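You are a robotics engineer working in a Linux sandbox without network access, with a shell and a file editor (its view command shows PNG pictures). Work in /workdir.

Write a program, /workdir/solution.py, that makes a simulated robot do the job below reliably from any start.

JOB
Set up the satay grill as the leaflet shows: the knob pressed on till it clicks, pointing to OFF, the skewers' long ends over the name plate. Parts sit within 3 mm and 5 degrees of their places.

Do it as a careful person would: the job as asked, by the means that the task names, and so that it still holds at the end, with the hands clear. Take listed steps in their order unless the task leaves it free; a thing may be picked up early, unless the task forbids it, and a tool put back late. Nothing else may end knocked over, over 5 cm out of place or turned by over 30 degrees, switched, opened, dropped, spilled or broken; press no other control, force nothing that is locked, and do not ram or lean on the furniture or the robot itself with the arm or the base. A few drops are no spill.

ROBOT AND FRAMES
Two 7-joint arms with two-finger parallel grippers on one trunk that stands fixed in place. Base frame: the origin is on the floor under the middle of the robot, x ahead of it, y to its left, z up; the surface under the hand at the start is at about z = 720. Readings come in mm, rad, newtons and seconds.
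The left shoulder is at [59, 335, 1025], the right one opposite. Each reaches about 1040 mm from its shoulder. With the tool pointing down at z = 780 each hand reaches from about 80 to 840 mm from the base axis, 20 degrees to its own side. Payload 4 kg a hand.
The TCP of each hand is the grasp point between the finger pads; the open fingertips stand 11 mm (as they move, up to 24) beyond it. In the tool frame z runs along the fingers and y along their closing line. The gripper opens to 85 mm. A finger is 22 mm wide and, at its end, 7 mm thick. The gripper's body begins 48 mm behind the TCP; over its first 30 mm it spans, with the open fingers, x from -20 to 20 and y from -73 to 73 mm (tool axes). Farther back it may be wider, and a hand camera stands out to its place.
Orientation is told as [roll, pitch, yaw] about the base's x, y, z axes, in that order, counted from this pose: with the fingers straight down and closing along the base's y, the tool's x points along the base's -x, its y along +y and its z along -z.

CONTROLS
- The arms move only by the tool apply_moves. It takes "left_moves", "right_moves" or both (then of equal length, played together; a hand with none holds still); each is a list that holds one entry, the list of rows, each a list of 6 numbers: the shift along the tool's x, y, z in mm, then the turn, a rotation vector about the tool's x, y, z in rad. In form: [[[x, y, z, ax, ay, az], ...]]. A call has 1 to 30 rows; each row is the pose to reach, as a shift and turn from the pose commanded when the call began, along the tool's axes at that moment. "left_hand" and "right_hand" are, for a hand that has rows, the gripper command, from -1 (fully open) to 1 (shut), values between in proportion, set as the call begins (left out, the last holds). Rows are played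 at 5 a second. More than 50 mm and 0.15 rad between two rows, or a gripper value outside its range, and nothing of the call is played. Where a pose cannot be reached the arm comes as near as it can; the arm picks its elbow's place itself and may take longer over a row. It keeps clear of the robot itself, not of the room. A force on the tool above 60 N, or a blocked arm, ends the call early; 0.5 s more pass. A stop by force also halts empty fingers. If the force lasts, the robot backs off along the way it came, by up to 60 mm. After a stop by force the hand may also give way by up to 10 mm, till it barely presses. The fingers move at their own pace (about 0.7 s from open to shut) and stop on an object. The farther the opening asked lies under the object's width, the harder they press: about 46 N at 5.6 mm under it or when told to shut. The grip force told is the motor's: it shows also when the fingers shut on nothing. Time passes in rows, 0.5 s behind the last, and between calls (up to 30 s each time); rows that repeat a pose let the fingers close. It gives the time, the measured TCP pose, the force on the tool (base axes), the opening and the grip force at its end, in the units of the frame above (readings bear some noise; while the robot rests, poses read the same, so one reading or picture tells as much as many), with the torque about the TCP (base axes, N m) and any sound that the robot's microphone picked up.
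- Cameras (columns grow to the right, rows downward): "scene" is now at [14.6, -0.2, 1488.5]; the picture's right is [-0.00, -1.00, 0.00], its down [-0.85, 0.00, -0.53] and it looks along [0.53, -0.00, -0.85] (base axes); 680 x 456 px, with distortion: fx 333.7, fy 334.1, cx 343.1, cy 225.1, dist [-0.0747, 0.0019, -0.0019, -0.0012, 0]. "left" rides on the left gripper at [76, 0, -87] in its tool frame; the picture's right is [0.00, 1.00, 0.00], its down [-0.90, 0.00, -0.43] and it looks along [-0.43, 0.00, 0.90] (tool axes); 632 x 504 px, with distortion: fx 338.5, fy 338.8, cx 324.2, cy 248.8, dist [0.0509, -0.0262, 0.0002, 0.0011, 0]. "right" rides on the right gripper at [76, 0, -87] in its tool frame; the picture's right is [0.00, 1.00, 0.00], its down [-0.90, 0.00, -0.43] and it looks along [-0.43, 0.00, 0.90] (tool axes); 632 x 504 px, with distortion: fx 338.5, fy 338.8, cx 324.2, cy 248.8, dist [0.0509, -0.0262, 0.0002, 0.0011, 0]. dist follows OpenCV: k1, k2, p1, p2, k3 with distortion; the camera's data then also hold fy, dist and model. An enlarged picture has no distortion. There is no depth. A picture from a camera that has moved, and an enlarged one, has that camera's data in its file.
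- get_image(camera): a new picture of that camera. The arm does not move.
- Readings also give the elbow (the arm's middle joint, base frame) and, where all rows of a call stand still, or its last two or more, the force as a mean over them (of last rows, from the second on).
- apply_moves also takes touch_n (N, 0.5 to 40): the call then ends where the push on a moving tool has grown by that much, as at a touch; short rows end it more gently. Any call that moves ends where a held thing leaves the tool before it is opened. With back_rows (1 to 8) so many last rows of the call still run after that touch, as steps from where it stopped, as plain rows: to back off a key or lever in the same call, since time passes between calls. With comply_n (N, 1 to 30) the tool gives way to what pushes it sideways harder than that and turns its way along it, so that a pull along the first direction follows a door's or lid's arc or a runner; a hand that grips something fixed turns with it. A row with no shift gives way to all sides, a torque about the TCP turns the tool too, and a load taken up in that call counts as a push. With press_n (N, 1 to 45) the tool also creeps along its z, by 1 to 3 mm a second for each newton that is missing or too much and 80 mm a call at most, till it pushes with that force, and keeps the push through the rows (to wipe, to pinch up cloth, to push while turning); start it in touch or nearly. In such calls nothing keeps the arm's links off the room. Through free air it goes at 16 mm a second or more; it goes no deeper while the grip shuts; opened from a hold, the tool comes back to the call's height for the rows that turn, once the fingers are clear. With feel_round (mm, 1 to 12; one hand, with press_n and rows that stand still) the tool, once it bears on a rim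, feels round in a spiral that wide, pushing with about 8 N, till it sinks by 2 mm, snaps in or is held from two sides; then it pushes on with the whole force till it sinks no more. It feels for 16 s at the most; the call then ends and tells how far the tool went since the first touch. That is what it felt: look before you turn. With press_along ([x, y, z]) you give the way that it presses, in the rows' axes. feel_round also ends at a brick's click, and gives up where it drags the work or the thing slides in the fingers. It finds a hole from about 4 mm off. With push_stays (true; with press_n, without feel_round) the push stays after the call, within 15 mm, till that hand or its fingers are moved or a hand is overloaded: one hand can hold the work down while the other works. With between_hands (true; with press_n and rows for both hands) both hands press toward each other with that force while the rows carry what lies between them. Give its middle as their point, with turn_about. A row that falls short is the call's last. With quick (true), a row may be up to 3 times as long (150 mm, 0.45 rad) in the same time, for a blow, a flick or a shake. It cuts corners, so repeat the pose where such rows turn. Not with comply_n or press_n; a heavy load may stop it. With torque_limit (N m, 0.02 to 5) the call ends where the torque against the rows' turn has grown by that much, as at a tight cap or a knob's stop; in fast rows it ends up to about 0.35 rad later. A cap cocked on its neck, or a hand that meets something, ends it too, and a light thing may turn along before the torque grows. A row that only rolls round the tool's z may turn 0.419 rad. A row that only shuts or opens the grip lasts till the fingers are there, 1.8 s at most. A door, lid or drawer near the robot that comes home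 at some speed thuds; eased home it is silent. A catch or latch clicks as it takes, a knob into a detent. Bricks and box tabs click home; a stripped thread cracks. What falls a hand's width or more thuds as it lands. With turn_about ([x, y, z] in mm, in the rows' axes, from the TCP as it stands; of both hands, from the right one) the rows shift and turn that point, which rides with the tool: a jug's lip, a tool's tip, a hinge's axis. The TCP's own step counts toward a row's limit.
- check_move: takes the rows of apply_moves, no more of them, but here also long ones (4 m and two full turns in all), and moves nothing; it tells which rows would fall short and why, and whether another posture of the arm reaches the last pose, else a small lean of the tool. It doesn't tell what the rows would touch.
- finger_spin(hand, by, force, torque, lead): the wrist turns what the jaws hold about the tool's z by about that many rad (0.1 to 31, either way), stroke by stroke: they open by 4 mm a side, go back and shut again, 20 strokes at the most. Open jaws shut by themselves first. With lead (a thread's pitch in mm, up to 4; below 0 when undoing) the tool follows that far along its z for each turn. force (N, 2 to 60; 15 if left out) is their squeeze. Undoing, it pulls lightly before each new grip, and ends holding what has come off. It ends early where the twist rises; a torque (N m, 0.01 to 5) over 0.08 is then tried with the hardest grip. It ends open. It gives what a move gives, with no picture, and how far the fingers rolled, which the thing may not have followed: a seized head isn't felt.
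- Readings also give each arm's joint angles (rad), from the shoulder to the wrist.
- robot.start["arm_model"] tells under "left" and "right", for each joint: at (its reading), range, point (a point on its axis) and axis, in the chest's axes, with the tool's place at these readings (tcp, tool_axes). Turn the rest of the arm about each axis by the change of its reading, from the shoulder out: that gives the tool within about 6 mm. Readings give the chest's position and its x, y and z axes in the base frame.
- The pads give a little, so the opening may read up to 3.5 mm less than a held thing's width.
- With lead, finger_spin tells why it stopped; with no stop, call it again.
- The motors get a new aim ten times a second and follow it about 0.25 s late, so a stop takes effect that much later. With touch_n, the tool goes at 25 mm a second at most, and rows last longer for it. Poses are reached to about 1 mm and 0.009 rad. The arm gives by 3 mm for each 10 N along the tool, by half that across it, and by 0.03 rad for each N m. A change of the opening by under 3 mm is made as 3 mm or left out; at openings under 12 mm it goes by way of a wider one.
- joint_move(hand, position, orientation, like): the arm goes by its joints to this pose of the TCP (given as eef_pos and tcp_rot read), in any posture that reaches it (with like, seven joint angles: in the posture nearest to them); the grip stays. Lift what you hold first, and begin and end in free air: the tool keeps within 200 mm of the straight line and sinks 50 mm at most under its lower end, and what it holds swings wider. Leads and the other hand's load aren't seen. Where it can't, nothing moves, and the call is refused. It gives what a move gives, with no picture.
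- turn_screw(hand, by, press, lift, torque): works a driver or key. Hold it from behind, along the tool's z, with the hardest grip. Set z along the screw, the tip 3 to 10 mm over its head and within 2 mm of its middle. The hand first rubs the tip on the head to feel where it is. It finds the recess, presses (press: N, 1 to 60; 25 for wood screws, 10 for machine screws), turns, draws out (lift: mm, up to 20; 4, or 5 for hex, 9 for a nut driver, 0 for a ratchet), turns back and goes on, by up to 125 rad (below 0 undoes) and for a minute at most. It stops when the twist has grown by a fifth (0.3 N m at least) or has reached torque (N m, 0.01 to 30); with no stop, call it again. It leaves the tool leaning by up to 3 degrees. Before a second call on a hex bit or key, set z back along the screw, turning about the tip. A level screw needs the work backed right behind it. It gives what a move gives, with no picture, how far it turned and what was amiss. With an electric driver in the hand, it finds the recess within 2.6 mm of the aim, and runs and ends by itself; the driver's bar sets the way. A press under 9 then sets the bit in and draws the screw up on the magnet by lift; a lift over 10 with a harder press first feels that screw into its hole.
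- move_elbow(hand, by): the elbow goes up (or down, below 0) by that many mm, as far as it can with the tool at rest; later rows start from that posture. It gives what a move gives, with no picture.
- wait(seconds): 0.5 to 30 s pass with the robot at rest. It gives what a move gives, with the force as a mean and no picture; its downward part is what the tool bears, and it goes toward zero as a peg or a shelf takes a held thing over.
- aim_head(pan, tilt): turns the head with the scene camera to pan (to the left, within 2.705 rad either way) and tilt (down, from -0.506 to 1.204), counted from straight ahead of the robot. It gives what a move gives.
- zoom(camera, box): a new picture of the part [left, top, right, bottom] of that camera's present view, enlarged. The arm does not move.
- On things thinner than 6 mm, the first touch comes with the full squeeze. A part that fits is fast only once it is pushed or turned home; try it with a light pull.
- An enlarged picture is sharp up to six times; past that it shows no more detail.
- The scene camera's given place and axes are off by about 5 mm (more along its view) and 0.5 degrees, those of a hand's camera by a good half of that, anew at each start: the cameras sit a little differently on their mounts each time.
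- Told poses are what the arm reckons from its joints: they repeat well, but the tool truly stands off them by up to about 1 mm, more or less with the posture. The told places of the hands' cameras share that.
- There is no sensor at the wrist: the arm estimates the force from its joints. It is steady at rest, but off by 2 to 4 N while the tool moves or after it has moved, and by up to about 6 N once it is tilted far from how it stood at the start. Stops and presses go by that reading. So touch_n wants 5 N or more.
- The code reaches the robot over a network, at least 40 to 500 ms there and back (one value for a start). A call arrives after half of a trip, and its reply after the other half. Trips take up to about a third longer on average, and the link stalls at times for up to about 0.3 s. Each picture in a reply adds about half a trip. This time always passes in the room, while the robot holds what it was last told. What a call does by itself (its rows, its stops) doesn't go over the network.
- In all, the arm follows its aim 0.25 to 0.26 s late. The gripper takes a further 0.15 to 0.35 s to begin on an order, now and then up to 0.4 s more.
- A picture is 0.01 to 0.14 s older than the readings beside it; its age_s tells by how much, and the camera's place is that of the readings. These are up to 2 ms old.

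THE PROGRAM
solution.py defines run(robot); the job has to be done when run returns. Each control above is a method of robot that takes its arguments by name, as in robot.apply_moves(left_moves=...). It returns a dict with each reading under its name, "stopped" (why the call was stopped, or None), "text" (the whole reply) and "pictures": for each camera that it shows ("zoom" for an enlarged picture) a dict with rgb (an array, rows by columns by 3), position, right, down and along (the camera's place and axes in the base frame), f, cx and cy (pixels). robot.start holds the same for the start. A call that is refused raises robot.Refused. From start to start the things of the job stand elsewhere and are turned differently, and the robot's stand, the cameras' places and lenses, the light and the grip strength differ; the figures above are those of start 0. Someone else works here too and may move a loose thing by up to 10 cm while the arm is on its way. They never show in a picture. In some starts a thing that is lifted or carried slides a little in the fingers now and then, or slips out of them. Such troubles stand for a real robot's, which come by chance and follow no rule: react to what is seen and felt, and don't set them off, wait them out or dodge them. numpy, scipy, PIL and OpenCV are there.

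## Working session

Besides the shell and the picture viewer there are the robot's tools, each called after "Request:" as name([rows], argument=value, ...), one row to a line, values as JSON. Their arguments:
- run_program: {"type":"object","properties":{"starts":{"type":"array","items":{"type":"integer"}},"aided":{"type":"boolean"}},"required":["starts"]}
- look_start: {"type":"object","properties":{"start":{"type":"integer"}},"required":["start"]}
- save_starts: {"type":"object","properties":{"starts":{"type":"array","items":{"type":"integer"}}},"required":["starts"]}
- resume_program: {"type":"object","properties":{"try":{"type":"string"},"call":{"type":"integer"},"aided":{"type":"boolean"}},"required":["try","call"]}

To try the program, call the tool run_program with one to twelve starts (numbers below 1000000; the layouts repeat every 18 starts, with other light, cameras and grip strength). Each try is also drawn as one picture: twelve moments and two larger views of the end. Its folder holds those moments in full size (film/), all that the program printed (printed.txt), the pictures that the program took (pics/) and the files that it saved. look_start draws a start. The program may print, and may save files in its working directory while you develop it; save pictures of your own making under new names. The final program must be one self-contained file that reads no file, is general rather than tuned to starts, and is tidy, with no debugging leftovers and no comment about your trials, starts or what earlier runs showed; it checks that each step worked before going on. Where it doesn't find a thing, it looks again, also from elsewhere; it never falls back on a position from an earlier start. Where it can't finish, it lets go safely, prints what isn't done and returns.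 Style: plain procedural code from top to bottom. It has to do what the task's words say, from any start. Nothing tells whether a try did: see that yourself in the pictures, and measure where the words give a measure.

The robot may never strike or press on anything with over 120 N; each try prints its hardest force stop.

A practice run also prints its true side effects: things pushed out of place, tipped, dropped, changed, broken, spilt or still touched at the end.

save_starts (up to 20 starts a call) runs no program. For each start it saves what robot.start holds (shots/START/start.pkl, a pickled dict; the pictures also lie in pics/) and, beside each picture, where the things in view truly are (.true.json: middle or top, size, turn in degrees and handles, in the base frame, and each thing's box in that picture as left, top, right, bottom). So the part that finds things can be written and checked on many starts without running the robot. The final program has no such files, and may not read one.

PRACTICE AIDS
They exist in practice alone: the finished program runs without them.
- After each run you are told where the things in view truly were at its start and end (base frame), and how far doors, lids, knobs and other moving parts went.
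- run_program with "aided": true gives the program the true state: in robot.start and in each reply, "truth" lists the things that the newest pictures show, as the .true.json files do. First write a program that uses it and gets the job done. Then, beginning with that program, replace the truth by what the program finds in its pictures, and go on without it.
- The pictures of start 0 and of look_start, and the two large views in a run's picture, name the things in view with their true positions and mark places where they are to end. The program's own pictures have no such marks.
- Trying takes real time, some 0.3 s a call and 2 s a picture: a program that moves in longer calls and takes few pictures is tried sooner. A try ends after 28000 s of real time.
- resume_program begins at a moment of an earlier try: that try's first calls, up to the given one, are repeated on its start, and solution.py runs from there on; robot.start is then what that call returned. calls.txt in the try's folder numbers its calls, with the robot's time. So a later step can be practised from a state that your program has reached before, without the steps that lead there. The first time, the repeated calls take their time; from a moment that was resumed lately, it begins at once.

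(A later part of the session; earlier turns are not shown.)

```bash
cd /workdir; cat dev/p3_edge.py dev/p4_search.py
```

```text
# ---------------------------------------------------------------- pictures and edges

RANDOM = np.random.default_rng(0)


def make_view(picture, mount=None):
    """A picture freed of distortion, with its camera; mount is the camera's true pose as seen from its told pose."""
    told = frame(picture['position'], np.column_stack([picture['right'], picture['down'], picture['along']]))
    told[:3, :3] = Rotation.from_matrix(told[:3, :3]).as_matrix()
    rgb = np.asarray(picture['rgb'], np.float32)
    lens = np.array([[picture['f'], 0, picture['cx']], [0, picture.get('fy', picture['f']), picture['cy']], [0, 0, 1]])
    if np.any(picture.get('dist')):
        bent, dist, size = lens, np.array(picture['dist'], float), rgb.shape[1::-1]
        lens = cv2.getOptimalNewCameraMatrix(bent, dist, size, 0)[0]
        maps = cv2.initUndistortRectifyMap(bent, dist, None, lens, size, cv2.CV_32FC1)
        rgb = cv2.remap(rgb, *maps, cv2.INTER_LANCZOS4, borderMode=cv2.BORDER_REPLICATE).clip(0, 255)
    red, green, blue = cv2.split(np.log(cv2.GaussianBlur(rgb, (0, 0), 0.6) + 24))
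    tones = cv2.merge([(red + green + blue) / 3, 1.2 * (red - blue), 1.2 * (red + blue) - 2.4 * green])
    tones[..., 1:] = cv2.GaussianBlur(tones[..., 1:], (0, 0), 0.6)
    grey = np.abs(tones[..., 1:]).max(-1) < 0.22
    if grey.mean() > 0.01:
        tones[..., 1:] -= np.median(tones[grey, 1:], axis=0)
    return dict(told=told, pose=told if mount is None else told @ mount, lens=lens, rgb=rgb, tones=tones, blockers=[])


def project(view, points):
    """Pixels and depths of points."""
    seen = carry(inverse(view['pose']), points) @ view['lens'].T
    return seen[..., :2] / np.maximum(seen[..., 2:], 1), seen[..., 2]


def in_picture(view, pixels, depth, margin=3):
    height, width = view['rgb'].shape[:2]
    return (depth > 20) & (pixels > margin).all(-1) & (pixels < (width - 1 - margin, height - 1 - margin)).all(-1)


def hidden_by(model, pose, eye, points, slack=0.4):
    """Which points the shape hides from the eye."""
    back = inverse(pose)
    eye, points = carry(back, eye), carry(back, points)
    rays = eye - points
    length = np.linalg.norm(rays, axis=1)
    rays /= length[:, None]
    hidden = np.zeros(len(points), bool)
    near = np.linalg.norm(np.cross(points, rays), axis=1) < model['radius']
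    if near.any():
        normals = model['planes'][:, :3].T
        gap = points[near].astype(np.float32) @ normals + model['planes'][:, 3] + 0.05
        rate = rays[near].astype(np.float32) @ normals
        rate[rate == 0] = 1e-9
        cut = -gap / rate
        enter = np.maximum.reduceat(np.where(rate < 0, cut, -1e9), model['starts'], axis=1)
        leave = np.minimum.reduceat(np.where(rate > 0, cut, 1e9), model['starts'], axis=1)
        hidden[near] = (np.maximum(enter, slack) < np.minimum(leave, length[near, None] - 30)).any(1)
    return hidden


def outline_points(view, model, pose, others=()):
    """The shape's edge points that show in the view."""
    eye = view['pose'][:3, 3]
    sight = unit(carry(inverse(pose), eye) - model['points'])
    a, b = [(sight * face).sum(1) for face in model['faces']]
    shows = (a * b < 0) | (model['sharp'] & (np.minimum(a, b) > 0))
    shows &= np.abs((sight * model['along']).sum(1)) < 0.97
    index = np.flatnonzero(shows)
    points = carry(pose, model['points'][index])
    index = index[in_picture(view, *project(view, points))]
    for blocker, where in [(model, pose), *view['blockers'], *others]:
        if len(index):
            index = index[~hidden_by(blocker, where, eye, carry(pose, model['points'][index]))]
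    return index


def pixel_frames(view, model, pose, index):
    """For edge points: place, pixel, and the edge's direction and normal in the picture."""
    points = carry(pose, model['points'][index])
    pixels = project(view, points)[0]
    along = unit(project(view, points + 0.1 * model['along'][index] @ pose[:3, :3].T)[0] - pixels)
    return points, pixels, along, along[:, ::-1] * (1, -1)


def shares(lengths, along):
    """Weights for edge points by which the few edges across a long part count as much as the many along it."""
    common = ((along @ ((along.T * lengths) @ along)) * along).sum(1) / lengths.sum()
    weights = lengths / (common + 0.06)
    return weights * lengths.sum() / weights.sum()


def sample(image, pixels):
    pixels = pixels.astype(np.float32)
    flat = pixels.reshape(len(pixels), -1, 2)
    values = cv2.remap(image, flat[..., 0], flat[..., 1], cv2.INTER_LINEAR, borderMode=cv2.BORDER_REPLICATE)
    return values.reshape(pixels.shape[:-1] + image.shape[2:])


def edge_peaks(view, pixels, along, normal, reach):
    """The picture's edges that run along a model edge, at half-pixel steps across it: offsets, trust and strength."""
    offsets = np.arange(-2 * int(np.ceil(reach)) - 3, 2 * int(np.ceil(reach)) + 4) / 2
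    line = pixels[:, None] + offsets[:, None] * normal[:, None]
    strips = [sample(view['tones'], line + k * along[:, None]) for k in (-1.5, 0, 1.5)]
    mean = sum(strips) / 3
    across = np.linalg.norm(mean[:, 4:] - mean[:, :-4], axis=-1) / 2
    lengthwise = np.linalg.norm(strips[2] - strips[0], axis=-1)[:, 3:-3] / 3
    before, middle, after = across[:, :-2], across[:, 1:-1], across[:, 2:]
    clean = np.maximum(middle - 1.2 * lengthwise, 0) * (middle >= before) * (middle > after)
    fine = np.clip(0.25 * (before - after) / np.minimum(before - 2 * middle + after, -1e-6), -0.3, 0.3)
    return offsets[3:-3] + fine, clean ** 2 / (clean ** 2 + 0.025 ** 2), middle


def nearest_edges(view, pixels, along, normal, reach):
    """For each point the offset of the likeliest edge within reach, and the trust in it."""
    offsets, trust, strength = edge_peaks(view, pixels, along, normal, reach)
    best = np.arange(len(pixels)), (trust * (0.15 + strength) ** 0.5 * np.exp(-(offsets / reach) ** 2)).argmax(1)
    return offsets[best], trust[best]


def edge_slopes(view, pose, points, normal):
    """How many pixels the points move across their edges as the pose is nudged."""
    pixels = project(view, points)[0]
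    slopes = np.stack([((project(view, points + 0.05 * e)[0] - pixels) * normal).sum(1) / 0.05 for e in np.eye(3)], 1)
    return np.c_[slopes, np.cross(points - pose[:3, 3], slopes)]


def doubt_axes(pose, doubt):
    """The nudges that stand for a doubt given in mm and degrees along the pose's own axes."""
    return np.kron(np.eye(2), pose[:3, :3]) * np.r_[doubt[:3], np.radians(doubt[3:])]


def sweep(views, model, pose, doubt, others=()):
    """The pose within the doubt whose edges meet most of the pictures' edges."""
    axes, rows, peaks, lengths = doubt_axes(pose, doubt), [], [], []
    for view in views:
        index = outline_points(view, model, pose, others)
        index = index[::1 + len(index) // 400]
        if len(index) > 3:
            points, pixels, along, normal = pixel_frames(view, model, pose, index)
            rows.append(edge_slopes(view, pose, points, normal) @ axes)
            peaks.append(edge_peaks(view, pixels, along, normal, 32)[1])
            lengths.append(shares(model['length'][index], along))
    if not rows:
        return pose
    rows, peaks, lengths = map(np.concatenate, (rows, peaks, lengths))
    scale, tries = np.linalg.norm(rows, axis=1).mean(), np.zeros((1, 6))
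    for spread in (1.2, 0.5, 0.2, 0.08):
        tries = np.r_[tries, tries[RANDOM.integers(len(tries), size=2000)] + spread * RANDOM.normal(size=(2000, 6))]
        width = np.clip(0.5 * spread * scale, 1.2, 4)
        wide = grey_dilation(peaks, structure=-(np.arange(-8, 9)[None] / 2 / width) ** 2)
        cells = np.clip(np.rint(2 * tries @ rows.T).astype(int) + 64, 0, 128)
        merit = wide[np.arange(len(rows)), cells] @ lengths / max(lengths.sum(), 100) - 0.006 * (tries ** 2).sum(1)
        tries = tries[np.argsort(-merit)[:60]]
    return nudged(pose, axes @ tries[0])


def refine(views, model, pose, doubt, others=(), expected=None):
    """Pull a nearly right pose onto the pictures' edges; the doubt ties it to the expected one."""
    expected = pose if expected is None else expected
    axes = doubt_axes(expected, doubt)
    tie = np.linalg.inv(axes @ axes.T)
    shown = [outline_points(view, model, pose, others) for view in views]
    for reach in (3, 2.5, 2, 1.5, 1.2, 1.2):
        stiffness, pull = tie.copy(), tie @ difference(expected, pose)
        for view, index in zip(views, shown):
            if len(index) > 3:
                points, pixels, along, normal = pixel_frames(view, model, pose, index)
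                rows = edge_slopes(view, pose, points, normal)
                miss, trust = nearest_edges(view, pixels, along, normal, reach)
                share = model['length'][index] / max(model['length'][index].sum(), 100)
                weight = 200 * share * trust / (1 + (2 * miss / reach) ** 2) ** 2
                stiffness += rows.T @ (rows * weight[:, None])
                pull += rows.T @ (weight * miss)
        pose = nudged(pose, np.linalg.solve(stiffness, pull))
    return pose


def align(views, model, pose, doubt, others=()):
    """Fit a pose that is known within the doubt to the pictures."""
    return refine(views, model, sweep(views, model, pose, doubt, others), doubt, others, pose)


def agreement(views, model, pose, others=()):
    """The share of the shape's visible edges that the pictures bear out, and their length in mm."""
    found = total = 0
    for view in views:
        index = outline_points(view, model, pose, others)
        if len(index) > 3:
            _, pixels, along, normal = pixel_frames(view, model, pose, index)
            miss, trust = nearest_edges(view, pixels, along, normal, 2)
            found += shares(model['length'][index], along) @ (trust * np.exp(-(miss / 1.1) ** 2))
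            total += model['length'][index].sum()
    return found / max(total, 1), total


# ---------------------------------------------------------------- searching pictures for things

# The middle and the spread of each paint, as brightness, red against blue, and purple against green.
PAINTS = dict(steel=((4.95, 0.03, 0), (1.1, 0.22, 0.2)), black=((3.8, 0, 0), (0.75, 0.22, 0.2)), white=((5.5, 0, 0), (0.7, 0.3, 0.25)),
              brass=((5.0, 1.3, -0.55), (0.8, 0.6, 0.4)), red=((4.7, 1.2, 0.65), (0.8, 0.65, 0.45)),
              meat=((5.1, 0.9, -0.18), (0.65, 0.3, 0.25)), bamboo=((5.3, 0.35, -0.35), (0.6, 0.28, 0.25)))
SYMMETRIC = ('liner', 'tent', 'rail')
RESTING_HEIGHT = dict(burner=24, skewer=9)
LEVEL = (2, 2, 0.7, 0.2, 0.2, 1.5)
TILTED = (2, 2, 2.5, 3, 3, 2)


@functools.lru_cache(maxsize=None)
def cues(kind):
    """What shows of a shape from above: pairs of points along its edges, and each paint's points with their weight."""
    model, choice = SHAPES[kind], np.random.default_rng(1).choice
    above = dict(pose=frame((0, 0, 500), turn('x', 180)), lens=np.array([[1, 0, 9], [0, 1, 9], [0, 0, 1]]), rgb=np.zeros((19, 19)), blockers=[])
    index = outline_points(above, model, np.eye(4))
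    weights = np.cumsum(shares(model['length'][index], unit(model['along'][index, :2])))
    index = index[np.searchsorted(weights, (np.arange(72) + 0.5) / 72 * weights[-1])]
    solids = sorted((s for s in model['solids'] if s['paint']), key=lambda s: s['corners'][:, 2].max())
    labels = np.zeros((1000, 1000), np.uint8)
    for k, solid in enumerate(solids):
        cv2.fillConvexPoly(labels, cv2.convexHull(np.rint(2 * solid['corners'][:, :2] + 500).astype(np.int32)), k + 1)
    heights, paints = np.array([0] + [s['corners'][:, 2].mean() for s in solids]), {}
    for paint in sorted({s['paint'] for s in solids}):
        area = np.isin(labels, [k + 1 for k, s in enumerate(solids) if s['paint'] == paint]).astype(np.uint8)
        rows, columns = np.nonzero(cv2.erode(area, np.ones((4, 4), np.uint8)))
        some = choice(len(rows), 8 + int(len(rows) ** 0.3))
        paints[paint] = np.c_[columns[some] / 2 - 250, rows[some] / 2 - 250, heights[labels[rows[some], columns[some]]]], len(rows) ** 0.25
    return (model['points'][index], model['points'][index] + 0.5 * model['along'][index]), paints


def open_area(view, others):
    """1 for the pixels that neither the hand nor one of the other things covers."""
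    mask = np.ones(view['rgb'].shape[:2], np.float32)
    for model, pose in [*view['blockers'], *others]:
        for solid in model['solids']:
            pixels, depth = project(view, carry(pose, solid['corners']))
            if depth.min() > 10:
                cv2.fillConvexPoly(mask, cv2.convexHull(np.rint(pixels).astype(np.int32)), 0)
    return mask


def paint_map(view, paint):
    middle, spread = np.float32(PAINTS[paint])
    return 1 / (1 + (((view['tones'] - middle) / spread) ** 2).sum(-1) ** 2)


def edge_map(view, blur):
    """The picture's edges as blurred vectors of their doubled direction, at most 1 long."""
    across, down = [cv2.Sobel(view['tones'], cv2.CV_32F, dx, 1 - dx) / 8 for dx in (1, 0)]
    field = cv2.merge([(down ** 2 - across ** 2).sum(-1), -2 * (across * down).sum(-1)])
    field = cv2.GaussianBlur(field / (np.linalg.norm(field, axis=-1, keepdims=True) + 0.04 ** 2), (0, 0), blur) * np.hypot(1, 0.7 * blur)
    return field / np.maximum(np.linalg.norm(field, axis=-1, keepdims=True), 1)


def pixels_of(view, poses, points):
    """The pixels of a shape's points in many poses, as complex numbers."""
    camera = (view['lens'] @ inverse(view['pose'])[:3] @ poses).astype(np.float32)
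    seen = camera[..., :3] @ points.T.astype(np.float32) + camera[..., 3:]
    return (seen[:, 0] + 1j * seen[:, 1]) / np.maximum(seen[:, 2], 1)


def values_at(image, pixels):
    return cv2.remap(image, pixels.real.copy(), pixels.imag.copy(), cv2.INTER_LINEAR)


def batches(poses):
    return np.array_split(poses, 1 + len(poses) // 4000)


def paint_shares(views, masks, kind, poses):
    """For many poses: how well the pictures show the shape's paints where they should be."""
    total = weights = 0
    for paint, (points, weight) in cues(kind)[1].items():
        sums = 0
        for view, mask in zip(views, masks):
            image = cv2.merge([paint_map(view, paint) * mask, mask])
            sums += np.concatenate([values_at(image, pixels_of(view, some, points)).mean(1) for some in batches(poses)])
        total, weights = total + weight * np.log(0.1 + 0.9 * (sums[:, 0] + 0.05) / np.maximum(sums[:, 1] + 0.1, 0.6)), weights + weight
    return np.exp(total / weights)


def edge_shares(views, masks, kind, poses, blur, stride=1):
    """For many poses: how well the pictures show the shape's edges, within a blur in mm."""
    sums = 0
    for view, mask in zip(views, masks):
        scale = view['lens'][0, 0] / np.linalg.norm(poses[:, :3, 3] - view['pose'][:3, 3], axis=1).mean()
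        image, found = np.dstack([edge_map(view, max(blur * scale, 0.7)) * mask[..., None], mask]), []
        for some in batches(poses):
            pixels, beside = [pixels_of(view, some, points[::stride]) for points in cues(kind)[0]]
            values, doubled = values_at(image, pixels), (beside - pixels) ** 2
            along = np.maximum(values[..., 0] * doubled.real + values[..., 1] * doubled.imag, 0) / (np.abs(doubled) + 1e-9)
            found.append(np.c_[along.mean(1), values[..., 2].mean(1)])
        sums += np.concatenate(found)
    return sums[:, 0] / np.maximum(sums[:, 1], 0.6)


def merits(views, masks, kind, poses, blur, stride=1):
    return (0.2 + edge_shares(views, masks, kind, poses, blur, stride)) * paint_shares(views, masks, kind, poses)


def distinct(kind, poses, scores, count):
    """The best poses, leaving out those much like a better one."""
    kept, order = [], np.argsort(-scores)
    fold = 2 if kind in SYMMETRIC else 1
    headings = np.exp(1j * fold * np.arctan2(poses[:, 1, 0], poses[:, 0, 0]))
    while len(order) and len(kept) < count:
        kept.append(order[0])
        apart = np.linalg.norm(poses[order, :2, 3] - poses[order[0], :2, 3], axis=1) > 15
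        order = order[apart | (np.abs(headings[order] - headings[order[0]]) > 0.6)]
    return poses[kept]


def anneal(views, masks, kind, poses, spread):
    """Improve each pose by ever smaller random steps (mm, degrees) about the shape's middle; also gives their merits."""
    middle = frame(SHAPES[kind]['box'].mean(0))
    for size in (1, 0.8, 0.6, 0.4, 0.25, 0.15):
        steps = size * RANDOM.normal(size=(len(poses), 160, 6)) * spread
        steps[:, 0] = 0
        tries = np.repeat(poses @ middle, 160, axis=0)
        tries[:, :3, 3] += steps[..., :3].reshape(-1, 3)
        tries[:, :3, :3] = Rotation.from_rotvec(np.radians(steps[..., 3:].reshape(-1, 3))).as_matrix() @ tries[:, :3, :3]
        tries = tries @ inverse(middle)
        scores = merits(views, masks, kind, tries, 2.5 * size).reshape(len(poses), -1)
        poses = tries.reshape(len(poses), -1, 4, 4)[np.arange(len(poses)), scores.argmax(1)]
    return poses, scores.max(1)


def likeness(views, kind, pose, others):
    """How surely the pictures show the shape in this pose, from 0 to 1."""
    edges, length = agreement(views, SHAPES[kind], pose, others)
    paint = paint_shares(views, [open_area(view, ()) for view in views], kind, pose[None])[0]
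    return edges * paint * min(1, length / 80)


def grid(middle, within, step):
    """Places on a level square."""
    x, y = np.meshgrid(*[np.arange(-within, within + 1, step)] * 2)
    return np.c_[x.ravel(), y.ravel(), np.zeros(x.size)] + middle


def spread_over(places, poses):
    """Each of the poses shifted by each of the places."""
    result = np.tile(poses, (len(places), 1, 1))
    result[:, :3, 3] += np.repeat(places, len(poses), axis=0)
    return result


def turned(kind, middle=0, within=180):
    """Level poses at the origin, turned in steps that suit the shape's size."""
    within = min(within, 90) if kind in SYMMETRIC else within
    count = np.ceil(within * SHAPES[kind]['radius'] / 600)
    return np.array([frame(axes=turn('z', middle + within * k / count)) for k in np.arange(-count, count)])


def lying(kind, middle, within):
    """Unturned poses, in the bench's frame, of the shape lying on the table, the board or the platter near a place."""
    places = grid(middle, within, 5)
    places[:, 2] = np.nan
    for xs, ys, zs in (TABLE, BOARD, PLATTER):
        places[((places[:, :2] > (xs[0], ys[0])) & (places[:, :2] < (xs[1], ys[1]))).all(1), 2] = zs[1]
    return spread_over(places[np.isfinite(places[:, 2])], [frame((0, 0, RESTING_HEIGHT.get(kind, 0)))])


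def tipped(kind, middle, within):
    """Poses, in the bench's frame, in which the shape has tipped over an edge of the board near a place."""
    leaning, poses = [], []
    for level in turned(kind):
        reach = carry(level, SHAPES[kind]['hull'])[:, 0].max()
        for over in reach * np.array([0.1, 0.35, 0.7]):
            tilt = np.degrees(np.arcsin(min(-BOARD[2][0] / (over + reach), 0.8)))
            leaning.append(frame(axes=turn('y', tilt)) @ shifted(level, (over, 0, RESTING_HEIGHT.get(kind, 0))))
    corners = ring(rectangle(*BOARD[:2]), 'z', 0)
    for k in range(4):
        edge = np.linspace(corners[k - 1], corners[k], int(np.linalg.norm(corners[k] - corners[k - 1]) / 5))
        poses.append(spread_over(edge[np.abs(edge - middle)[:, :2].max(1) < within], frame(axes=turn('z', 90 * k)) @ leaning))
    return np.concatenate(poses)


def painted(views, masks, kind, poses):
    """Those poses in which some view shows the shape's main paint at its middle."""
    paint, (points, _) = max(cues(kind)[1].items(), key=lambda item: item[1][1])
    middles, shown = poses[:, :3, 3] + points[:, 2].mean() * poses[:, :3, 2], np.zeros(len(poses), bool)
    for view, mask in zip(views, masks):
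        pixels, depth = project(view, middles)
        inside = in_picture(view, pixels, depth)
        shown[inside] |= cv2.dilate(paint_map(view, paint) * mask, np.ones((5, 5)))[tuple(pixels[inside, ::-1].astype(int).T)] > 0.4
    return poses[shown]


def best_fits(views, kind, level, tilted, others, count=1):
    """The shape fitted near level and near tilted poses, as (likeness, pose), the best first; the other things may hide it."""
    model, fits, result = SHAPES[kind], [], []
    for poses, doubt, handicap in ((level, LEVEL, 0), (tilted, TILTED, 0.15 if kind == 'skewer' else 0.06)):
        for pose in poses:
            pose = align(views, model, pose, doubt * np.repeat([1, max(1, 80 / model['radius'])], 3), others)
            fits.append((likeness(views, kind, pose, others) - handicap, pose))
    for score, pose in sorted(fits, key=lambda fit: -fit[0]):
        if all(clearance(model, pose, [(model, better)]) > -1 and np.linalg.norm(pose[:3, 3] - better[:3, 3]) > 12 for _, better in result):
            result.append((score, pose))
    return result[:count]


def search(views, masks, kind, poses, others, count=1):
    """The best fits of the shape in any of the level poses or tilted near them."""
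    if not len(poses):
        return []
    poses = poses[np.argsort(-merits(views, masks, kind, poses, 3.5, 5))[:6000]]
    poses = distinct(kind, poses, merits(views, masks, kind, poses, 3), 12 + 4 * count)
    swing = 250 / SHAPES[kind]['radius']
    level = distinct(kind, *anneal(views, masks, kind, poses, (3, 3, 0, 0, 0, swing)), 1 + 2 * count)
    tilted = distinct(kind, *anneal(views, masks, kind, level, (4, 4, 4, 3 + swing, 3 + swing, swing)), count)
    return best_fits(views, kind, level, tilted, others, count)
```

```bash
cd /workdir; cat dev/p5_motion.py dev/p6_calib.py
```

```text
# ---------------------------------------------------------------- moving the arms

WORLD = {}
DOWN = np.diag([-1.0, 1, -1])
CAMERA_PLACE = np.array([76.0, 0, -87])
CAMERA_AXIS = unit([-0.43, 0, 0.90])
OPEN = 85
MOTOR_STEP = np.r_[1, 1, 1, np.radians([0.5, 0.5, 0.5])]


def ask(control, **arguments):
    reply = getattr(WORLD['robot'], control)(**arguments)
    WORLD['readings'].update(reply)
    WORLD['snapped'] |= bool(re.search('heard.*(snap|click)', reply['text']))
    return reply


def reading(hand, name):
    return np.array(WORLD['readings'][f'{hand}_{name}'], float)


def tool_pose(hand):
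    return frame(reading(hand, 'eef_pos'), Rotation.from_euler('xyz', reading(hand, 'tcp_rot')).as_matrix() @ DOWN)


def gripper(opening):
    return hand_shape(int(round(float(opening))))


def measure_arms(start):
    """Each arm's joints and shoulder, the distance from TCP to wrist, and how near and far the wrist gets from the shoulder."""
    chest = frame(start['chest position'], np.transpose(start['chest axes']))
    arms = {}
    for hand, arm in start['arm_model'].items():
        points = carry(chest, [*arm['point'], arm['tcp']])
        upper, fore, tool = np.linalg.norm(np.diff(points[1::2], axis=0), axis=1)
        arms[hand] = dict(points=points, axes=unit(arm['axis']) @ chest[:3, :3].T, at=np.array(arm['at']), limits=np.transpose(arm['range']),
                          tcp=chest @ frame(arm['tcp'], np.transpose(arm['tool_axes'])), shoulder=np.r_[points[0, :2], points[1, 2]],
                          tool=tool, span=upper + fore, fold=abs(upper + fore * np.exp(1j * arm['range'][3][1])))
    return arms


def wrist_offset(hand, pose):
    arm = WORLD['arms'][hand]
    return carry(pose, (0, 0, -arm['tool'])) - arm['shoulder']


def spare_reach(hand, pose):
    arm, distance = WORLD['arms'][hand], np.linalg.norm(wrist_offset(hand, pose))
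    return min(arm['span'] - distance, distance - arm['fold'])


def arm_at(hand, joints):
    """The tool's pose and the elbow's distance from the wall, and how each of them changes (m, rad) with the joints."""
    arm, moved, points, axes = WORLD['arms'][hand], np.eye(4), [], []
    for point, axis, angle in zip(arm['points'], arm['axes'], joints - arm['at']):
        points.append(carry(moved, point))
        axes.append(moved[:3, :3] @ axis)
        spin = cv2.Rodrigues(axis * angle)[0]
        moved = moved @ frame(point - spin @ point, spin)
    tool = moved @ arm['tcp']
    room = carry(inverse(WORLD['bench']), points[3])[1] - WALL
    room_rates = np.cross(axes, (points[3] - points) / 1000) @ WORLD['bench'][:3, 1] * (np.arange(7) < 3)
    return tool, room, np.c_[np.cross(axes, (tool[:3, 3] - points) / 1000), axes].T, room_rates


def postures(hand, poses, guided):
    """The joint angles along the poses, each with the elbow's room. By itself the arm moves as little as it can;
    guided, it also keeps its forearm untwisted and its elbow off the wall."""
    joints, result = reading(hand, 'joint angles'), []
    for pose in poses:
        for _ in range(3):
            tool, room, rates, room_rates = arm_at(hand, joints)
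            weights = np.r_[[1] * 6, [0.02] * 7, 0.012 * guided, 0.005 * guided * max(0, 160 - room)]
            rows = np.r_[rates, np.eye(7), [np.eye(7)[4], room_rates]]
            wanted = np.r_[difference(pose, tool) / np.repeat([1000, 1], 3), [0] * 7, -joints[4], (160 - room) / 1000]
            joints = joints + np.linalg.lstsq(rows * weights[:, None], wanted * weights, rcond=None)[0]
        result.append((joints, room))
    return result


def awkward(hand, joints, room):
    """Whether the elbow is near the wall, the wrist nearly straight, the forearm twisted or the last joint at its end."""
    return room < 100 or abs(joints[5]) < 0.2 or abs(joints[4]) > 1.1 or abs(joints[6]) > WORLD['arms'][hand]['limits'][1, 6] - 0.1


def coordinates(hand, pose, near=0):
    """A tool pose as place, yaw and lean (rad), and the wrist's twist from the middle of its range."""
    up = -pose[:3, 2]
    lean = unit([-up[1], up[0], 0]) * np.arccos(np.clip(up[2], -1, 1))
    upright = Rotation.from_rotvec(-lean).as_matrix() @ pose[:3, :3] @ DOWN
    x, y = wrist_offset(hand, pose)[:2]
    middle = np.arctan2(y, x) + np.pi
    twist = (np.radians(heading(upright)) - middle - near + np.pi) % (2 * np.pi) - np.pi + near
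    return np.r_[pose[:3, 3], middle + twist, lean[:2]], np.degrees(twist)


def aim(hand):
    """The pose last asked of the tool."""
    return WORLD['aims'][hand]


def present_coordinates(hand):
    last_joint = reading(hand, 'joint angles')[6]
    return coordinates(hand, aim(hand), last_joint if hand == 'right' else -last_joint)[0]


def pose_at(point):
    return frame(point[:3], (Rotation.from_rotvec([*point[4:], 0]) * Rotation.from_rotvec([0, 0, point[3]])).as_matrix() @ DOWN)


def play(hand, poses, opening=None, **options):
    """Run the tool through the poses, one a row; ends early if the robot stops or falls short."""
    if opening is not None:
        options[f'{hand}_hand'] = float(np.clip(1 - 2 * opening / OPEN, -1, 1))
    for first in range(0, len(poses), 30):
        batch = poses[first:first + 30]
        steps = [inverse(aim(hand)) @ pose for pose in batch]
        rows = [np.r_[step[:3, 3], Rotation.from_matrix(step[:3, :3]).as_rotvec()].tolist() for step in steps]
        reply = ask('apply_moves', **{f'{hand}_moves': [rows]}, **options)
        miss = np.abs(difference(batch[-1], tool_pose(hand)) / MOTOR_STEP).max()
        WORLD['aims'][hand] = tool_pose(hand) if reply['stopped'] or miss > 3 else batch[-1]
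        if reply['stopped'] or miss > 10:
            break
    return reply


def gliding(hand, points, pace):
    """Rows through the points (see coordinates), easing in and out at each; pace is in mm a row."""
    poses, here = [], present_coordinates(hand)
    for there in points:
        rows = max(np.linalg.norm(there[:3] - here[:3]) / pace, np.linalg.norm(there[3:] - here[3:]) / 0.14)
        count = int(np.ceil(rows)) + 2
        speeds = np.minimum(np.minimum(np.arange(count) + 1, np.arange(count)[::-1] + 0.5) / 2, 1)
        poses += [pose_at(here + part * (there - here)) for part in np.cumsum(speeds) / speeds.sum()]
        here = there
    return poses + poses[-1:] * 2


def straight(start, end, pace):
    """Rows from one pose to another nearby."""
    step = difference(end, start)
    count = int(np.ceil(np.linalg.norm(step * (1, 1, 1, 150, 150, 150)) / pace + 1e-6))
    return [nudged(start, step * k / count) for k in range(1, count + 1)]


def creep(hand, poses, pace=3, force=9):
    """Move slowly through the poses, ending at a touch; tells whether the way was free."""
    rows = [row for a, b in zip([aim(hand)] + poses, poses) for row in straight(a, b, pace)]
    return not play(hand, rows + rows[-1:] * 2, touch_n=force)['stopped']


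def settle(hand, pose):
    """Creep to the pose and take up the whole motor steps by which the tool misses it; tells whether the way was free."""
    for _ in range(3):
        if not creep(hand, [pose], 5, 12):
            return False
        miss = difference(pose, tool_pose(hand)) / MOTOR_STEP
        if np.abs(miss).max() <= 0.6:
            break
        WORLD['aims'][hand] = nudged(pose, -np.round(miss) * (np.abs(miss) > 0.6) * MOTOR_STEP)
    return True


def set_opening(hand, opening):
    play(hand, [aim(hand)] * 5, opening)


def obstacles(but=None):
    """Everything that stands on the bench, as shapes with poses."""
    return [(SHAPES['bench'], WORLD['bench'])] + things(but)


def things(but=None):
    parts = [part for part in WORLD['parts'] if part is not but and part['pose'] is not None]
    return [(SHAPES['grill'], WORLD['grill'])] + [(SHAPES[part['kind']], part['pose']) for part in parts]


def route(hand, goal, opening, load=None):
    """The lowest clear way to a tool pose: up, across (turning evenly, late or early) and down."""
    here, there = present_coordinates(hand), coordinates(hand, goal)[0]
    around = obstacles(load)

    def gap_at(point):
        pose = pose_at(point)
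        gap = clearance(gripper(opening), pose, around)
        if load:
            gap = min(gap, clearance(SHAPES[load['kind']], pose @ load['held'], around))
        return min(gap, spare_reach(hand, pose) + 12)

    def gap_along(a, b, enough):
        least = 25
        for part in np.linspace(0, 1, 2 + int(np.linalg.norm((b - a) * (1, 1, 1, 130, 200, 200)) / 22)):
            least = min(least, gap_at(a + part * (b - a)))
            if least < enough:
                break
        return least

    wanted = min(16, gap_at(here) - 1, gap_at(there) - 1)
    if gap_along(here, there, wanted) >= max(wanted, 5):
        return [there]
    middle = carry(WORLD['bench'], (-130, 0, 0))
    best, best_gap = None, -np.inf
    for level in max(here[2], there[2]) + np.array([0, 15, 30, 50, 75, 105, 140]):
        over_here, over_there = np.r_[here[:2], level, here[3:]], np.r_[there[:2], level, there[3:]]
        ends = min(gap_along(here, over_here, -np.inf), gap_along(over_there, there, -np.inf)) - wanted + 16
        late, early = np.r_[(over_here[:3] + over_there[:3]) / 2, here[3:]], np.r_[(over_here[:3] + over_there[:3]) / 2, there[3:]]
        inward = [np.r_[middle[0], late[1], level, point[3:]] for point in (here, there)]
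        for between in ([], [late], [early], inward):
            way = [over_here, *between, over_there]
            gap = ends
            for a, b in zip(way, way[1:]):
                gap = min(gap, gap_along(a, b, best_gap))
            if gap > best_gap + 0.5:
                best, best_gap = way + [there], gap
            if best_gap >= 15:
                break
        if best_gap >= 15:
            break
    return [point for point, last in zip(best, [here] + best) if np.abs(point - last).max() > 0.01]


def guide(hand, poses):
    """Run the tool through the poses by short joint moves, in postures of the program's own choice."""
    poses = poses + poses[-1:] * 8
    last, first = reading(hand, 'joint angles'), 0
    for k, (joints, _) in enumerate(postures(hand, poses, True)):
        if np.linalg.norm(joints - last) > 0.28 or k == len(poses) - 1:
            angles = Rotation.from_matrix(poses[k][:3, :3] @ DOWN).as_euler('xyz')
            try:
                reply = ask('joint_move', hand=hand, position=poses[k][:3, 3].tolist(), orientation=angles.tolist(), like=joints.tolist())
                WORLD['aims'][hand] = tool_pose(hand)
            except WORLD['robot'].Refused:
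                reply = play(hand, poses[first:k + 1])
            last, first = joints, k + 1
            if reply['stopped']:
                break
    return reply


def travel(hand, goal, opening=None, load=None, then=()):
    """Bring the tool to a pose through free air, ready to go on through further ones; tells whether it got there."""
    for fell_short in (False, True):
        poses = gliding(hand, route(hand, goal, max(reading(hand, 'grip_width'), opening or 0), load), 30 if load else 45)
        if fell_short or any(awkward(hand, *posture) for posture in postures(hand, poses + list(then), False)):
            if guide(hand, poses)['stopped']:
                return False
            poses = straight(aim(hand), goal, 12) + [goal] * 3
        if play(hand, poses, opening)['stopped']:
            return False
        miss = difference(goal, tool_pose(hand))
        if np.linalg.norm(miss[:3]) < 8 and np.linalg.norm(miss[3:]) < 0.06:
            return True
    return False


def park(hand):
    """Take the hand up and aside, out of the way of the head's camera and the other arm."""
    side = 1 if hand == 'left' else -1
    pose = frame((330, 25 + side * 325, 1000), turn('z', side * 90) @ DOWN)
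    if WORLD['grill'] is None:
        return not play(hand, gliding(hand, [coordinates(hand, pose)[0]], 45))['stopped']
    return travel(hand, pose, OPEN)


def look(hand):
    """A picture from the hand's camera, with the hand itself marked as in the way."""
    view = make_view(ask('get_image', camera=hand)['pictures'][hand], WORLD['mounts'][hand])
    view.update(tool=tool_pose(hand), opening=reading(hand, 'grip_width'))
    view['blockers'] = [(gripper(view['opening']), view['tool'])]
    return view


def viewpoint(hand, target, distance, axes):
    """A reachable, clear tool pose near the given orientation from which the camera looks at the target."""
    inward = np.cross((0, 0, 1), WORLD['arms'][hand]['shoulder'] - target)
    best, best_cost = None, np.inf
    for farther in (0, 30, 60, 100):
        for lean in (0, 8, 16, 24, 32, 42):
            leaning = turn(inward, lean) @ axes
            pose = frame(target - leaning @ (CAMERA_PLACE + (distance + farther) * CAMERA_AXIS), leaning)
            cost = farther / 3 + lean + 10 * max(0, 15 - spare_reach(hand, pose))
            if cost < best_cost:
                cost += 10 * max(0, 16 - clearance(gripper(OPEN), pose, obstacles()))
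                if cost < best_cost:
                    best, best_cost = pose, cost
    return best


def look_at(hand, target, distance, axes):
    travel(hand, viewpoint(hand, target, distance, axes), OPEN)
    return look(hand)


# ---------------------------------------------------------------- the grill's place and the cameras' mounts

def levelled(pose, height):
    return frame([*pose[:2, 3], height], turn('z', heading(pose)))


def spot_grill(view, middle, within, others=()):
    """The pose of the grill near a place, if the view shows it."""
    poses = spread_over(grid(middle, within, 8), turned('grill', 0, 30))
    likely, pose = search([view], [open_area(view, others)], 'grill', poses, others)[0]
    note('spot', None, likely, pose)
    return levelled(pose, middle[2]) if likely > 0.2 else None


def find_grill():
    """Look round with the head till it sees the grill."""
    for pan, tilt in ((0, 1.0), (0.4, 0.85), (-0.4, 0.85)):
        ask('aim_head', pan=pan, tilt=tilt)
        view = make_view(ask('get_image', camera='scene')['pictures']['scene'])
        WORLD['grill'] = WORLD['bench'] = spot_grill(view, carry(frame(axes=turn('z', np.degrees(pan))), (650, 0, BOARD_LEVEL)), 360)
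        if WORLD['grill'] is not None:
            return True
    return False


def fit_mount(sightings, grill, height_doubt):
    """The camera's mount and the level grill's pose that explain where the camera saw the grill from its told poses."""
    def unpack(x):
        return nudged(np.eye(4), x[:6]), nudged(grill, np.r_[x[6:9], 0, 0, x[9]])

    def misfit(x):
        mount, pose = unpack(x)
        misses = [difference(told @ mount @ seen, pose) / np.repeat([0.5, 0.0012], 3) for told, seen in sightings]
        return np.concatenate(misses + [x / np.r_[[2.5] * 3, [0.005] * 3, 20, 20, height_doubt, 0.05]])

    return unpack(least_squares(misfit, np.zeros(10), loss='soft_l1', f_scale=2).x)


def calibrate(hand):
    """Look at the grill from several places and sides, to learn its pose and how the hand's camera sits.
    The pictures tell heights least well, so the table's given height counts where they bear it out."""
    side, model, sightings = (1 if hand == 'left' else -1), SHAPES['grill'], []
    for yaw, pitch, x, y in ((135, 25, 0, 0), (90, 0, 0, 60), (180, 0, -40, 140), (180, 25, -40, -60), (270, 0, 0, 0),
                             (225, 20, 0, 0), (180, 10, 0, -100), (120, 10, 0, -60)):
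        axes = WORLD['grill'][:3, :3] @ turn('z', side * yaw) @ turn('y', pitch) @ DOWN
        view = look_at(hand, carry(WORLD['grill'], (x, side * y - 20, 70)), 290, axes)
        pose = WORLD['grill'] if sightings else spot_grill(view, WORLD['grill'][:3, 3], 120)
        if pose is not None:
            pose = align([view], model, align([view], model, pose, (5, 5, 2.5, 0.3, 0.3, 0.7)), (1.5, 1.5, 1.5, 0.4, 0.4, 0.4))
            note('sight', None, agreement([view], model, pose), pose)
            if agreement([view], model, pose)[0] > 0.45:
                sightings.append((view['told'], inverse(view['pose']) @ pose))
                mount, WORLD['grill'] = fit_mount(sightings, levelled(pose, WORLD['grill'][2, 3]), 3)
        if len(sightings) == 5:
            break
    if len(sightings) < 3:
        return False
    if abs(WORLD['grill'][2, 3] - BOARD_LEVEL) < 5:
        mount, WORLD['grill'] = fit_mount(sightings, levelled(WORLD['grill'], BOARD_LEVEL), 0.1)
    WORLD['mounts'][hand], WORLD['bench'] = mount, WORLD['grill']
    note('cal', None, hand)
    return True


def grill_in(view, part, pose):
    """The grill's pose as this view has it, with the part at the given pose; a shifted grill takes its fitted parts along."""
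    model, doubt, around = SHAPES['grill'], (1.2, 1.2, 0.5, 0.05, 0.05, 0.25), [(SHAPES[part['kind']], pose)] + things(part)[1:]
    grill = align([view], model, WORLD['grill'], doubt, around)
    if agreement([view], model, grill, around)[0] < 0.33:
        found = spot_grill(view, WORLD['grill'][:3, 3], 120, around[:1])
        grill = WORLD['grill'] if found is None else align([view], model, found, doubt, around[:1])
    if np.linalg.norm(grill[:3, 3] - WORLD['grill'][:3, 3]) > 3:
        note('GRILL MOVED', part, difference(grill, WORLD['grill']))
        for other in WORLD['parts']:
            if other['fitted'] and other is not part:
                other['pose'] = grill @ inverse(WORLD['grill']) @ other['pose']
        WORLD['grill'] = grill
    note('grill', part, view, grill, around)
    return grill
```

```bash
cd /workdir; cat dev/p7_plan.py
```

```text
# ---------------------------------------------------------------- planning grasps

# width: between the pads; floor: the fingertips' lowest level; spots: places along x, with their costs;
# round: any roll about x holds; distance: from which the part is looked at; sure: the likeness that a sighting needs;
# stations: heights over its seat to check at; entry: the way down from the last station, as (shift along the grill's x,
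# height, degrees of roll about the grill's y).
KINDS = dict(
    liner=dict(hand='right', width=12, floor=6, spots={0: 0, 20: 6, -20: 6}, round=False, distance=220, sure=0.5,
               stations=(78,), entry=[(0, 20, 0)]),
    burner=dict(hand='right', width=16, floor=-7, spots={20: 0, 0: 4, 40: 5, -20: 12}, round=True, distance=230, sure=0.38,
                stations=(60, 20), entry=[(0, 15, 0)]),
    tent=dict(hand='right', width=6, floor=18.5, spots={0: 0}, round=False, distance=190, sure=0.38,
              stations=(42,), entry=[(2, 40, -10), (2, 32, -10), (-0.6, 21, -10), (-0.4, 12, -10), (0, 4, 0)]),
    rail=dict(hand='right', width=10, floor=4, spots={0: 0, 25: 8, -25: 8}, round=False, distance=230, sure=0.33,
              stations=(22,), entry=[(0, 16, 0)]),
    knob=dict(hand='right', width=12, floor=14.5, spots={0: 0}, round=False, distance=170, sure=0.33,
              stations=(20,), entry=[(0, 15, 0)]),
    skewer=dict(hand='left', width=3.5, floor=-6, spots={83: 0, 95: 6}, round=True, distance=210, sure=0.45,
                stations=(24,), entry=[(0, 14, 0)]))


def parts_list():
    """The parts in the leaflet's order, each with its seat in the grill's frame."""
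    across, back = turn('z', -90), turn('z', 180)
    seats = ([('liner', frame((0, 0, 20), across)), ('burner', frame((0, 0, 50), across))]
             + [('tent', frame((0, y, 58), across)) for y in (84, 0, -84)]
             + [('rail', frame((x, 0, 85), across)) for x in (62, -62)]
             + [('knob', frame((-60, -172.2, 80.5)))]
             + [('skewer', frame((0, y, 102), back)) for y in (-95, -57, -19, 19, 57, 95)])
    return [dict(KINDS[kind], kind=kind, model=SHAPES[kind], seat=seat, pose=None, held=None, fast=False, fitted=False) for kind, seat in seats]


def twins(kind, pose):
    """The poses in which the part looks and fits the same."""
    return [pose, pose @ frame(axes=turn('z', 180))] if kind in SYMMETRIC else [pose]


def grip_pose(kind, spot, side, lean, roll):
    """The tool's pose in the part's frame: its camera towards side * x, leaning about the closing line, rolled about x."""
    about = KINDS[kind]
    axes = turn('y', lean) @ turn('z', 90 + 90 * side) @ DOWN
    centre = 0 if about['round'] else about['floor'] + 6
    tips = (spot, 0, about['floor'] - centre + 7 * abs(np.sin(np.radians(lean))))
    return frame((0, 0, centre), turn('x', roll)) @ frame(tips, axes) @ frame((0, 0, -fingertip(about['width'])))


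def strain(hand, pose, rise):
    """A cost for tool poses near the end of the arm's reach or the wrist's range."""
    spare = min(spare_reach(hand, near) for near in (pose, shifted(pose, (0, 0, rise)), pose @ frame((0, 0, -rise))))
    twist = abs(coordinates(hand, pose)[1])
    return 0.5 * max(0, 30 - spare) + 20 * max(0, 10 - spare) + 0.04 * twist + 0.4 * max(0, twist - 135) + 3 * max(0, twist - 160)


def crowding(gap):
    return 1.5 * max(0, 5 - gap) + 30 * max(0, 1.5 - gap)


def plan_grasp(part):
    """The best way to take the part so that it can be set into its seat, or None."""
    kind, hand, around = part['kind'], part['hand'], obstacles(part)
    options = []
    for spot, side, lean, roll in itertools.product(part['spots'], (1, -1), (0, 10, -10, 20, -20, 30, -30), (0, 8, -8, 16, -16, 24, -24)):
        take = part['pose'] @ grip_pose(kind, spot, side, lean, roll)
        grip = grip_pose(kind, spot, side, lean, roll if part['round'] else 0)
        cost = part['spots'][spot] + 0.5 * abs(lean) + (0.3 if part['round'] else 0.8) * abs(roll) + strain(hand, take, 40)
        cost += {'burner': 10, 'knob': 15, 'skewer': 60}.get(kind, 0) * (side != (-1 if kind == 'skewer' else 1))
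        for end in twins(kind, WORLD['grill'] @ part['seat']):
            options.append((cost + strain(hand, end @ grip, part['stations'][0]), take, grip, end))
    best, best_cost = None, 150
    for cost, take, grip, end in sorted(options, key=lambda option: option[0]):
        if cost >= best_cost:
            break
        for margin in (11, 7):
            opening = part['width'] + margin
            total = cost + (11 - margin) + crowding(min(clearance(gripper(opening), take @ frame((0, 0, -back)), around) for back in (0, 12)))
            if total < best_cost:
                total += crowding(clearance(gripper(part['width'] + 8), end @ grip, around))
            if total < best_cost:
                best, best_cost = dict(take=take, grip=grip, seat=inverse(WORLD['grill']) @ end, opening=opening, cost=total), total
    return best


def sits(part, grill, slack):
    """Whether the part is in its seat, within the slack in mm and 1.6 times as many degrees."""
    misses = np.array([difference(inverse(end) @ part['pose'], np.eye(4)) for end in twins(part['kind'], grill @ part['seat'])])
    misses *= (1, 1, 0.5, 0, 1, 1) if part['kind'] == 'skewer' else 1
    return any(np.linalg.norm(miss[:3]) < slack and np.linalg.norm(miss[3:]) < np.radians(1.6 * slack) for miss in misses)


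# ---------------------------------------------------------------- finding the parts

# Where each hand looks to see its share of the bench: the tool's yaw, and the place in the bench's frame.
SURVEY = dict(left=[(180, -170, 300), (135, -120, 200)], right=[(180, -190, 0), (180, -190, -320), (110, -120, -320)])


def on_bench(views, kind, others, middle, within, count=1):
    """The best fits of parts that lie about a place on the bench, beside the other things."""
    masks = [open_area(view, others) for view in views]
    level, leaning = [painted(views, masks, kind, WORLD['bench'] @ poses(kind, middle, within)) for poses in (lying, tipped)]
    return search(views, masks, kind, np.r_[spread_over(level[:, :3, 3], turned(kind)), leaning], others, count)


def survey(hand):
    """Look over the bench for this hand's parts whose place is unknown; tells whether all were found."""
    for swing in (0, 25, -25):
        views = [look_at(hand, carry(WORLD['bench'], (x, y, 10)), 390, WORLD['bench'][:3, :3] @ turn('z', yaw + swing) @ turn('y', 20) @ DOWN)
                 for yaw, x, y in SURVEY[hand]]
        for kind, about in KINDS.items():
            missing = [part for part in WORLD['parts'] if part['kind'] == kind and part['hand'] == hand and part['pose'] is None]
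            fits = on_bench(views, kind, things(), (0, 0, 0), 520, len(missing)) if missing else []
            note('survey', None, kind, fits)
            poses = [pose for likely, pose in fits if likely > 0.6 * about['sure']]
            for part, pose in zip(missing, sorted(poses, key=lambda pose: pose[0, 3])):
                part['pose'] = pose
        if all(part['pose'] is not None for part in WORLD['parts'] if part['hand'] == hand):
            return True
    return False


def in_grill(pose):
    x, y = carry(inverse(WORLD['grill']), pose[:3, 3])[:2]
    return abs(x) < 75 and -210 < y < 140


def find(views, part):
    """The part's best fit, as (likeness, pose): where it was, on the bench round about, or askew in the grill."""
    kind, pose, others = part['kind'], part['pose'], things(part)
    masks = [open_area(view, [(model, where) for model, where in others if model is part['model']]) for view in views]
    fits = best_fits(views, kind, [pose] if in_grill(pose) else [], [pose], others)
    if in_grill(pose):
        fits += search(views, masks, kind, spread_over(grid(pose[:3, 3], 24, 4), turned(kind, heading(pose), 12)), others)
    if not in_grill(pose) or max(likely for likely, _ in fits) < part['sure']:
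        fits += on_bench(views, kind, others, carry(inverse(WORLD['bench']), pose[:3, 3]), 130)
    if max(likely for likely, _ in fits) < part['sure']:
        places = np.concatenate([grid([*pose[:2, 3], WORLD['grill'][2, 3] + z], 72, 6) for z in part['seat'][2, 3] + np.array([0, 10, 25])])
        fits += search(views, masks, kind, painted(views, masks, kind, spread_over(places, turned(kind))), others)
    return max(fits, key=lambda fit: fit[0])


def close_look(part, swing):
    """A picture of the part with the hand turned as for taking it, or swung from there toward the wrist's middle."""
    hand, plan = part['hand'], None if sits(part, WORLD['grill'], 6) else plan_grasp(part)
    pose = plan['take'] if plan else pose_at(present_coordinates(hand) * (1, 1, 1, 1, 0, 0))
    axes = turn('z', -np.copysign(swing, coordinates(hand, pose)[1])) @ pose[:3, :3]
    return look_at(hand, carry(part['pose'], part['model']['box'].mean(0)), part['distance'], axes)


def locate(part):
    """Look at the part, also from elsewhere, till its pose is sure; gives the last view, or None."""
    for need in (1, 0.8):
        views = []
        for swing in (0, 35, 70) if part['pose'] is not None else ():
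            views = views[-1:] + [close_look(part, swing)]
            likely, pose = find(views, part)
            note('found', part, views[-1], pose, likely)
            if likely > 0.6 * part['sure']:
                as_expected = np.linalg.norm(pose[:3, 3] - part['pose'][:3, 3]) < 25 and angle_between(pose[:3, 2], (0, 0, 1)) < 4
                part.update(pose=pose, likeness=likely)
                if likely > need * part['sure'] and (as_expected or len(views) > 1):
                    return views[-1]
        part['pose'] = None
        if need == 1:
            survey(part['hand'])
    return None
```

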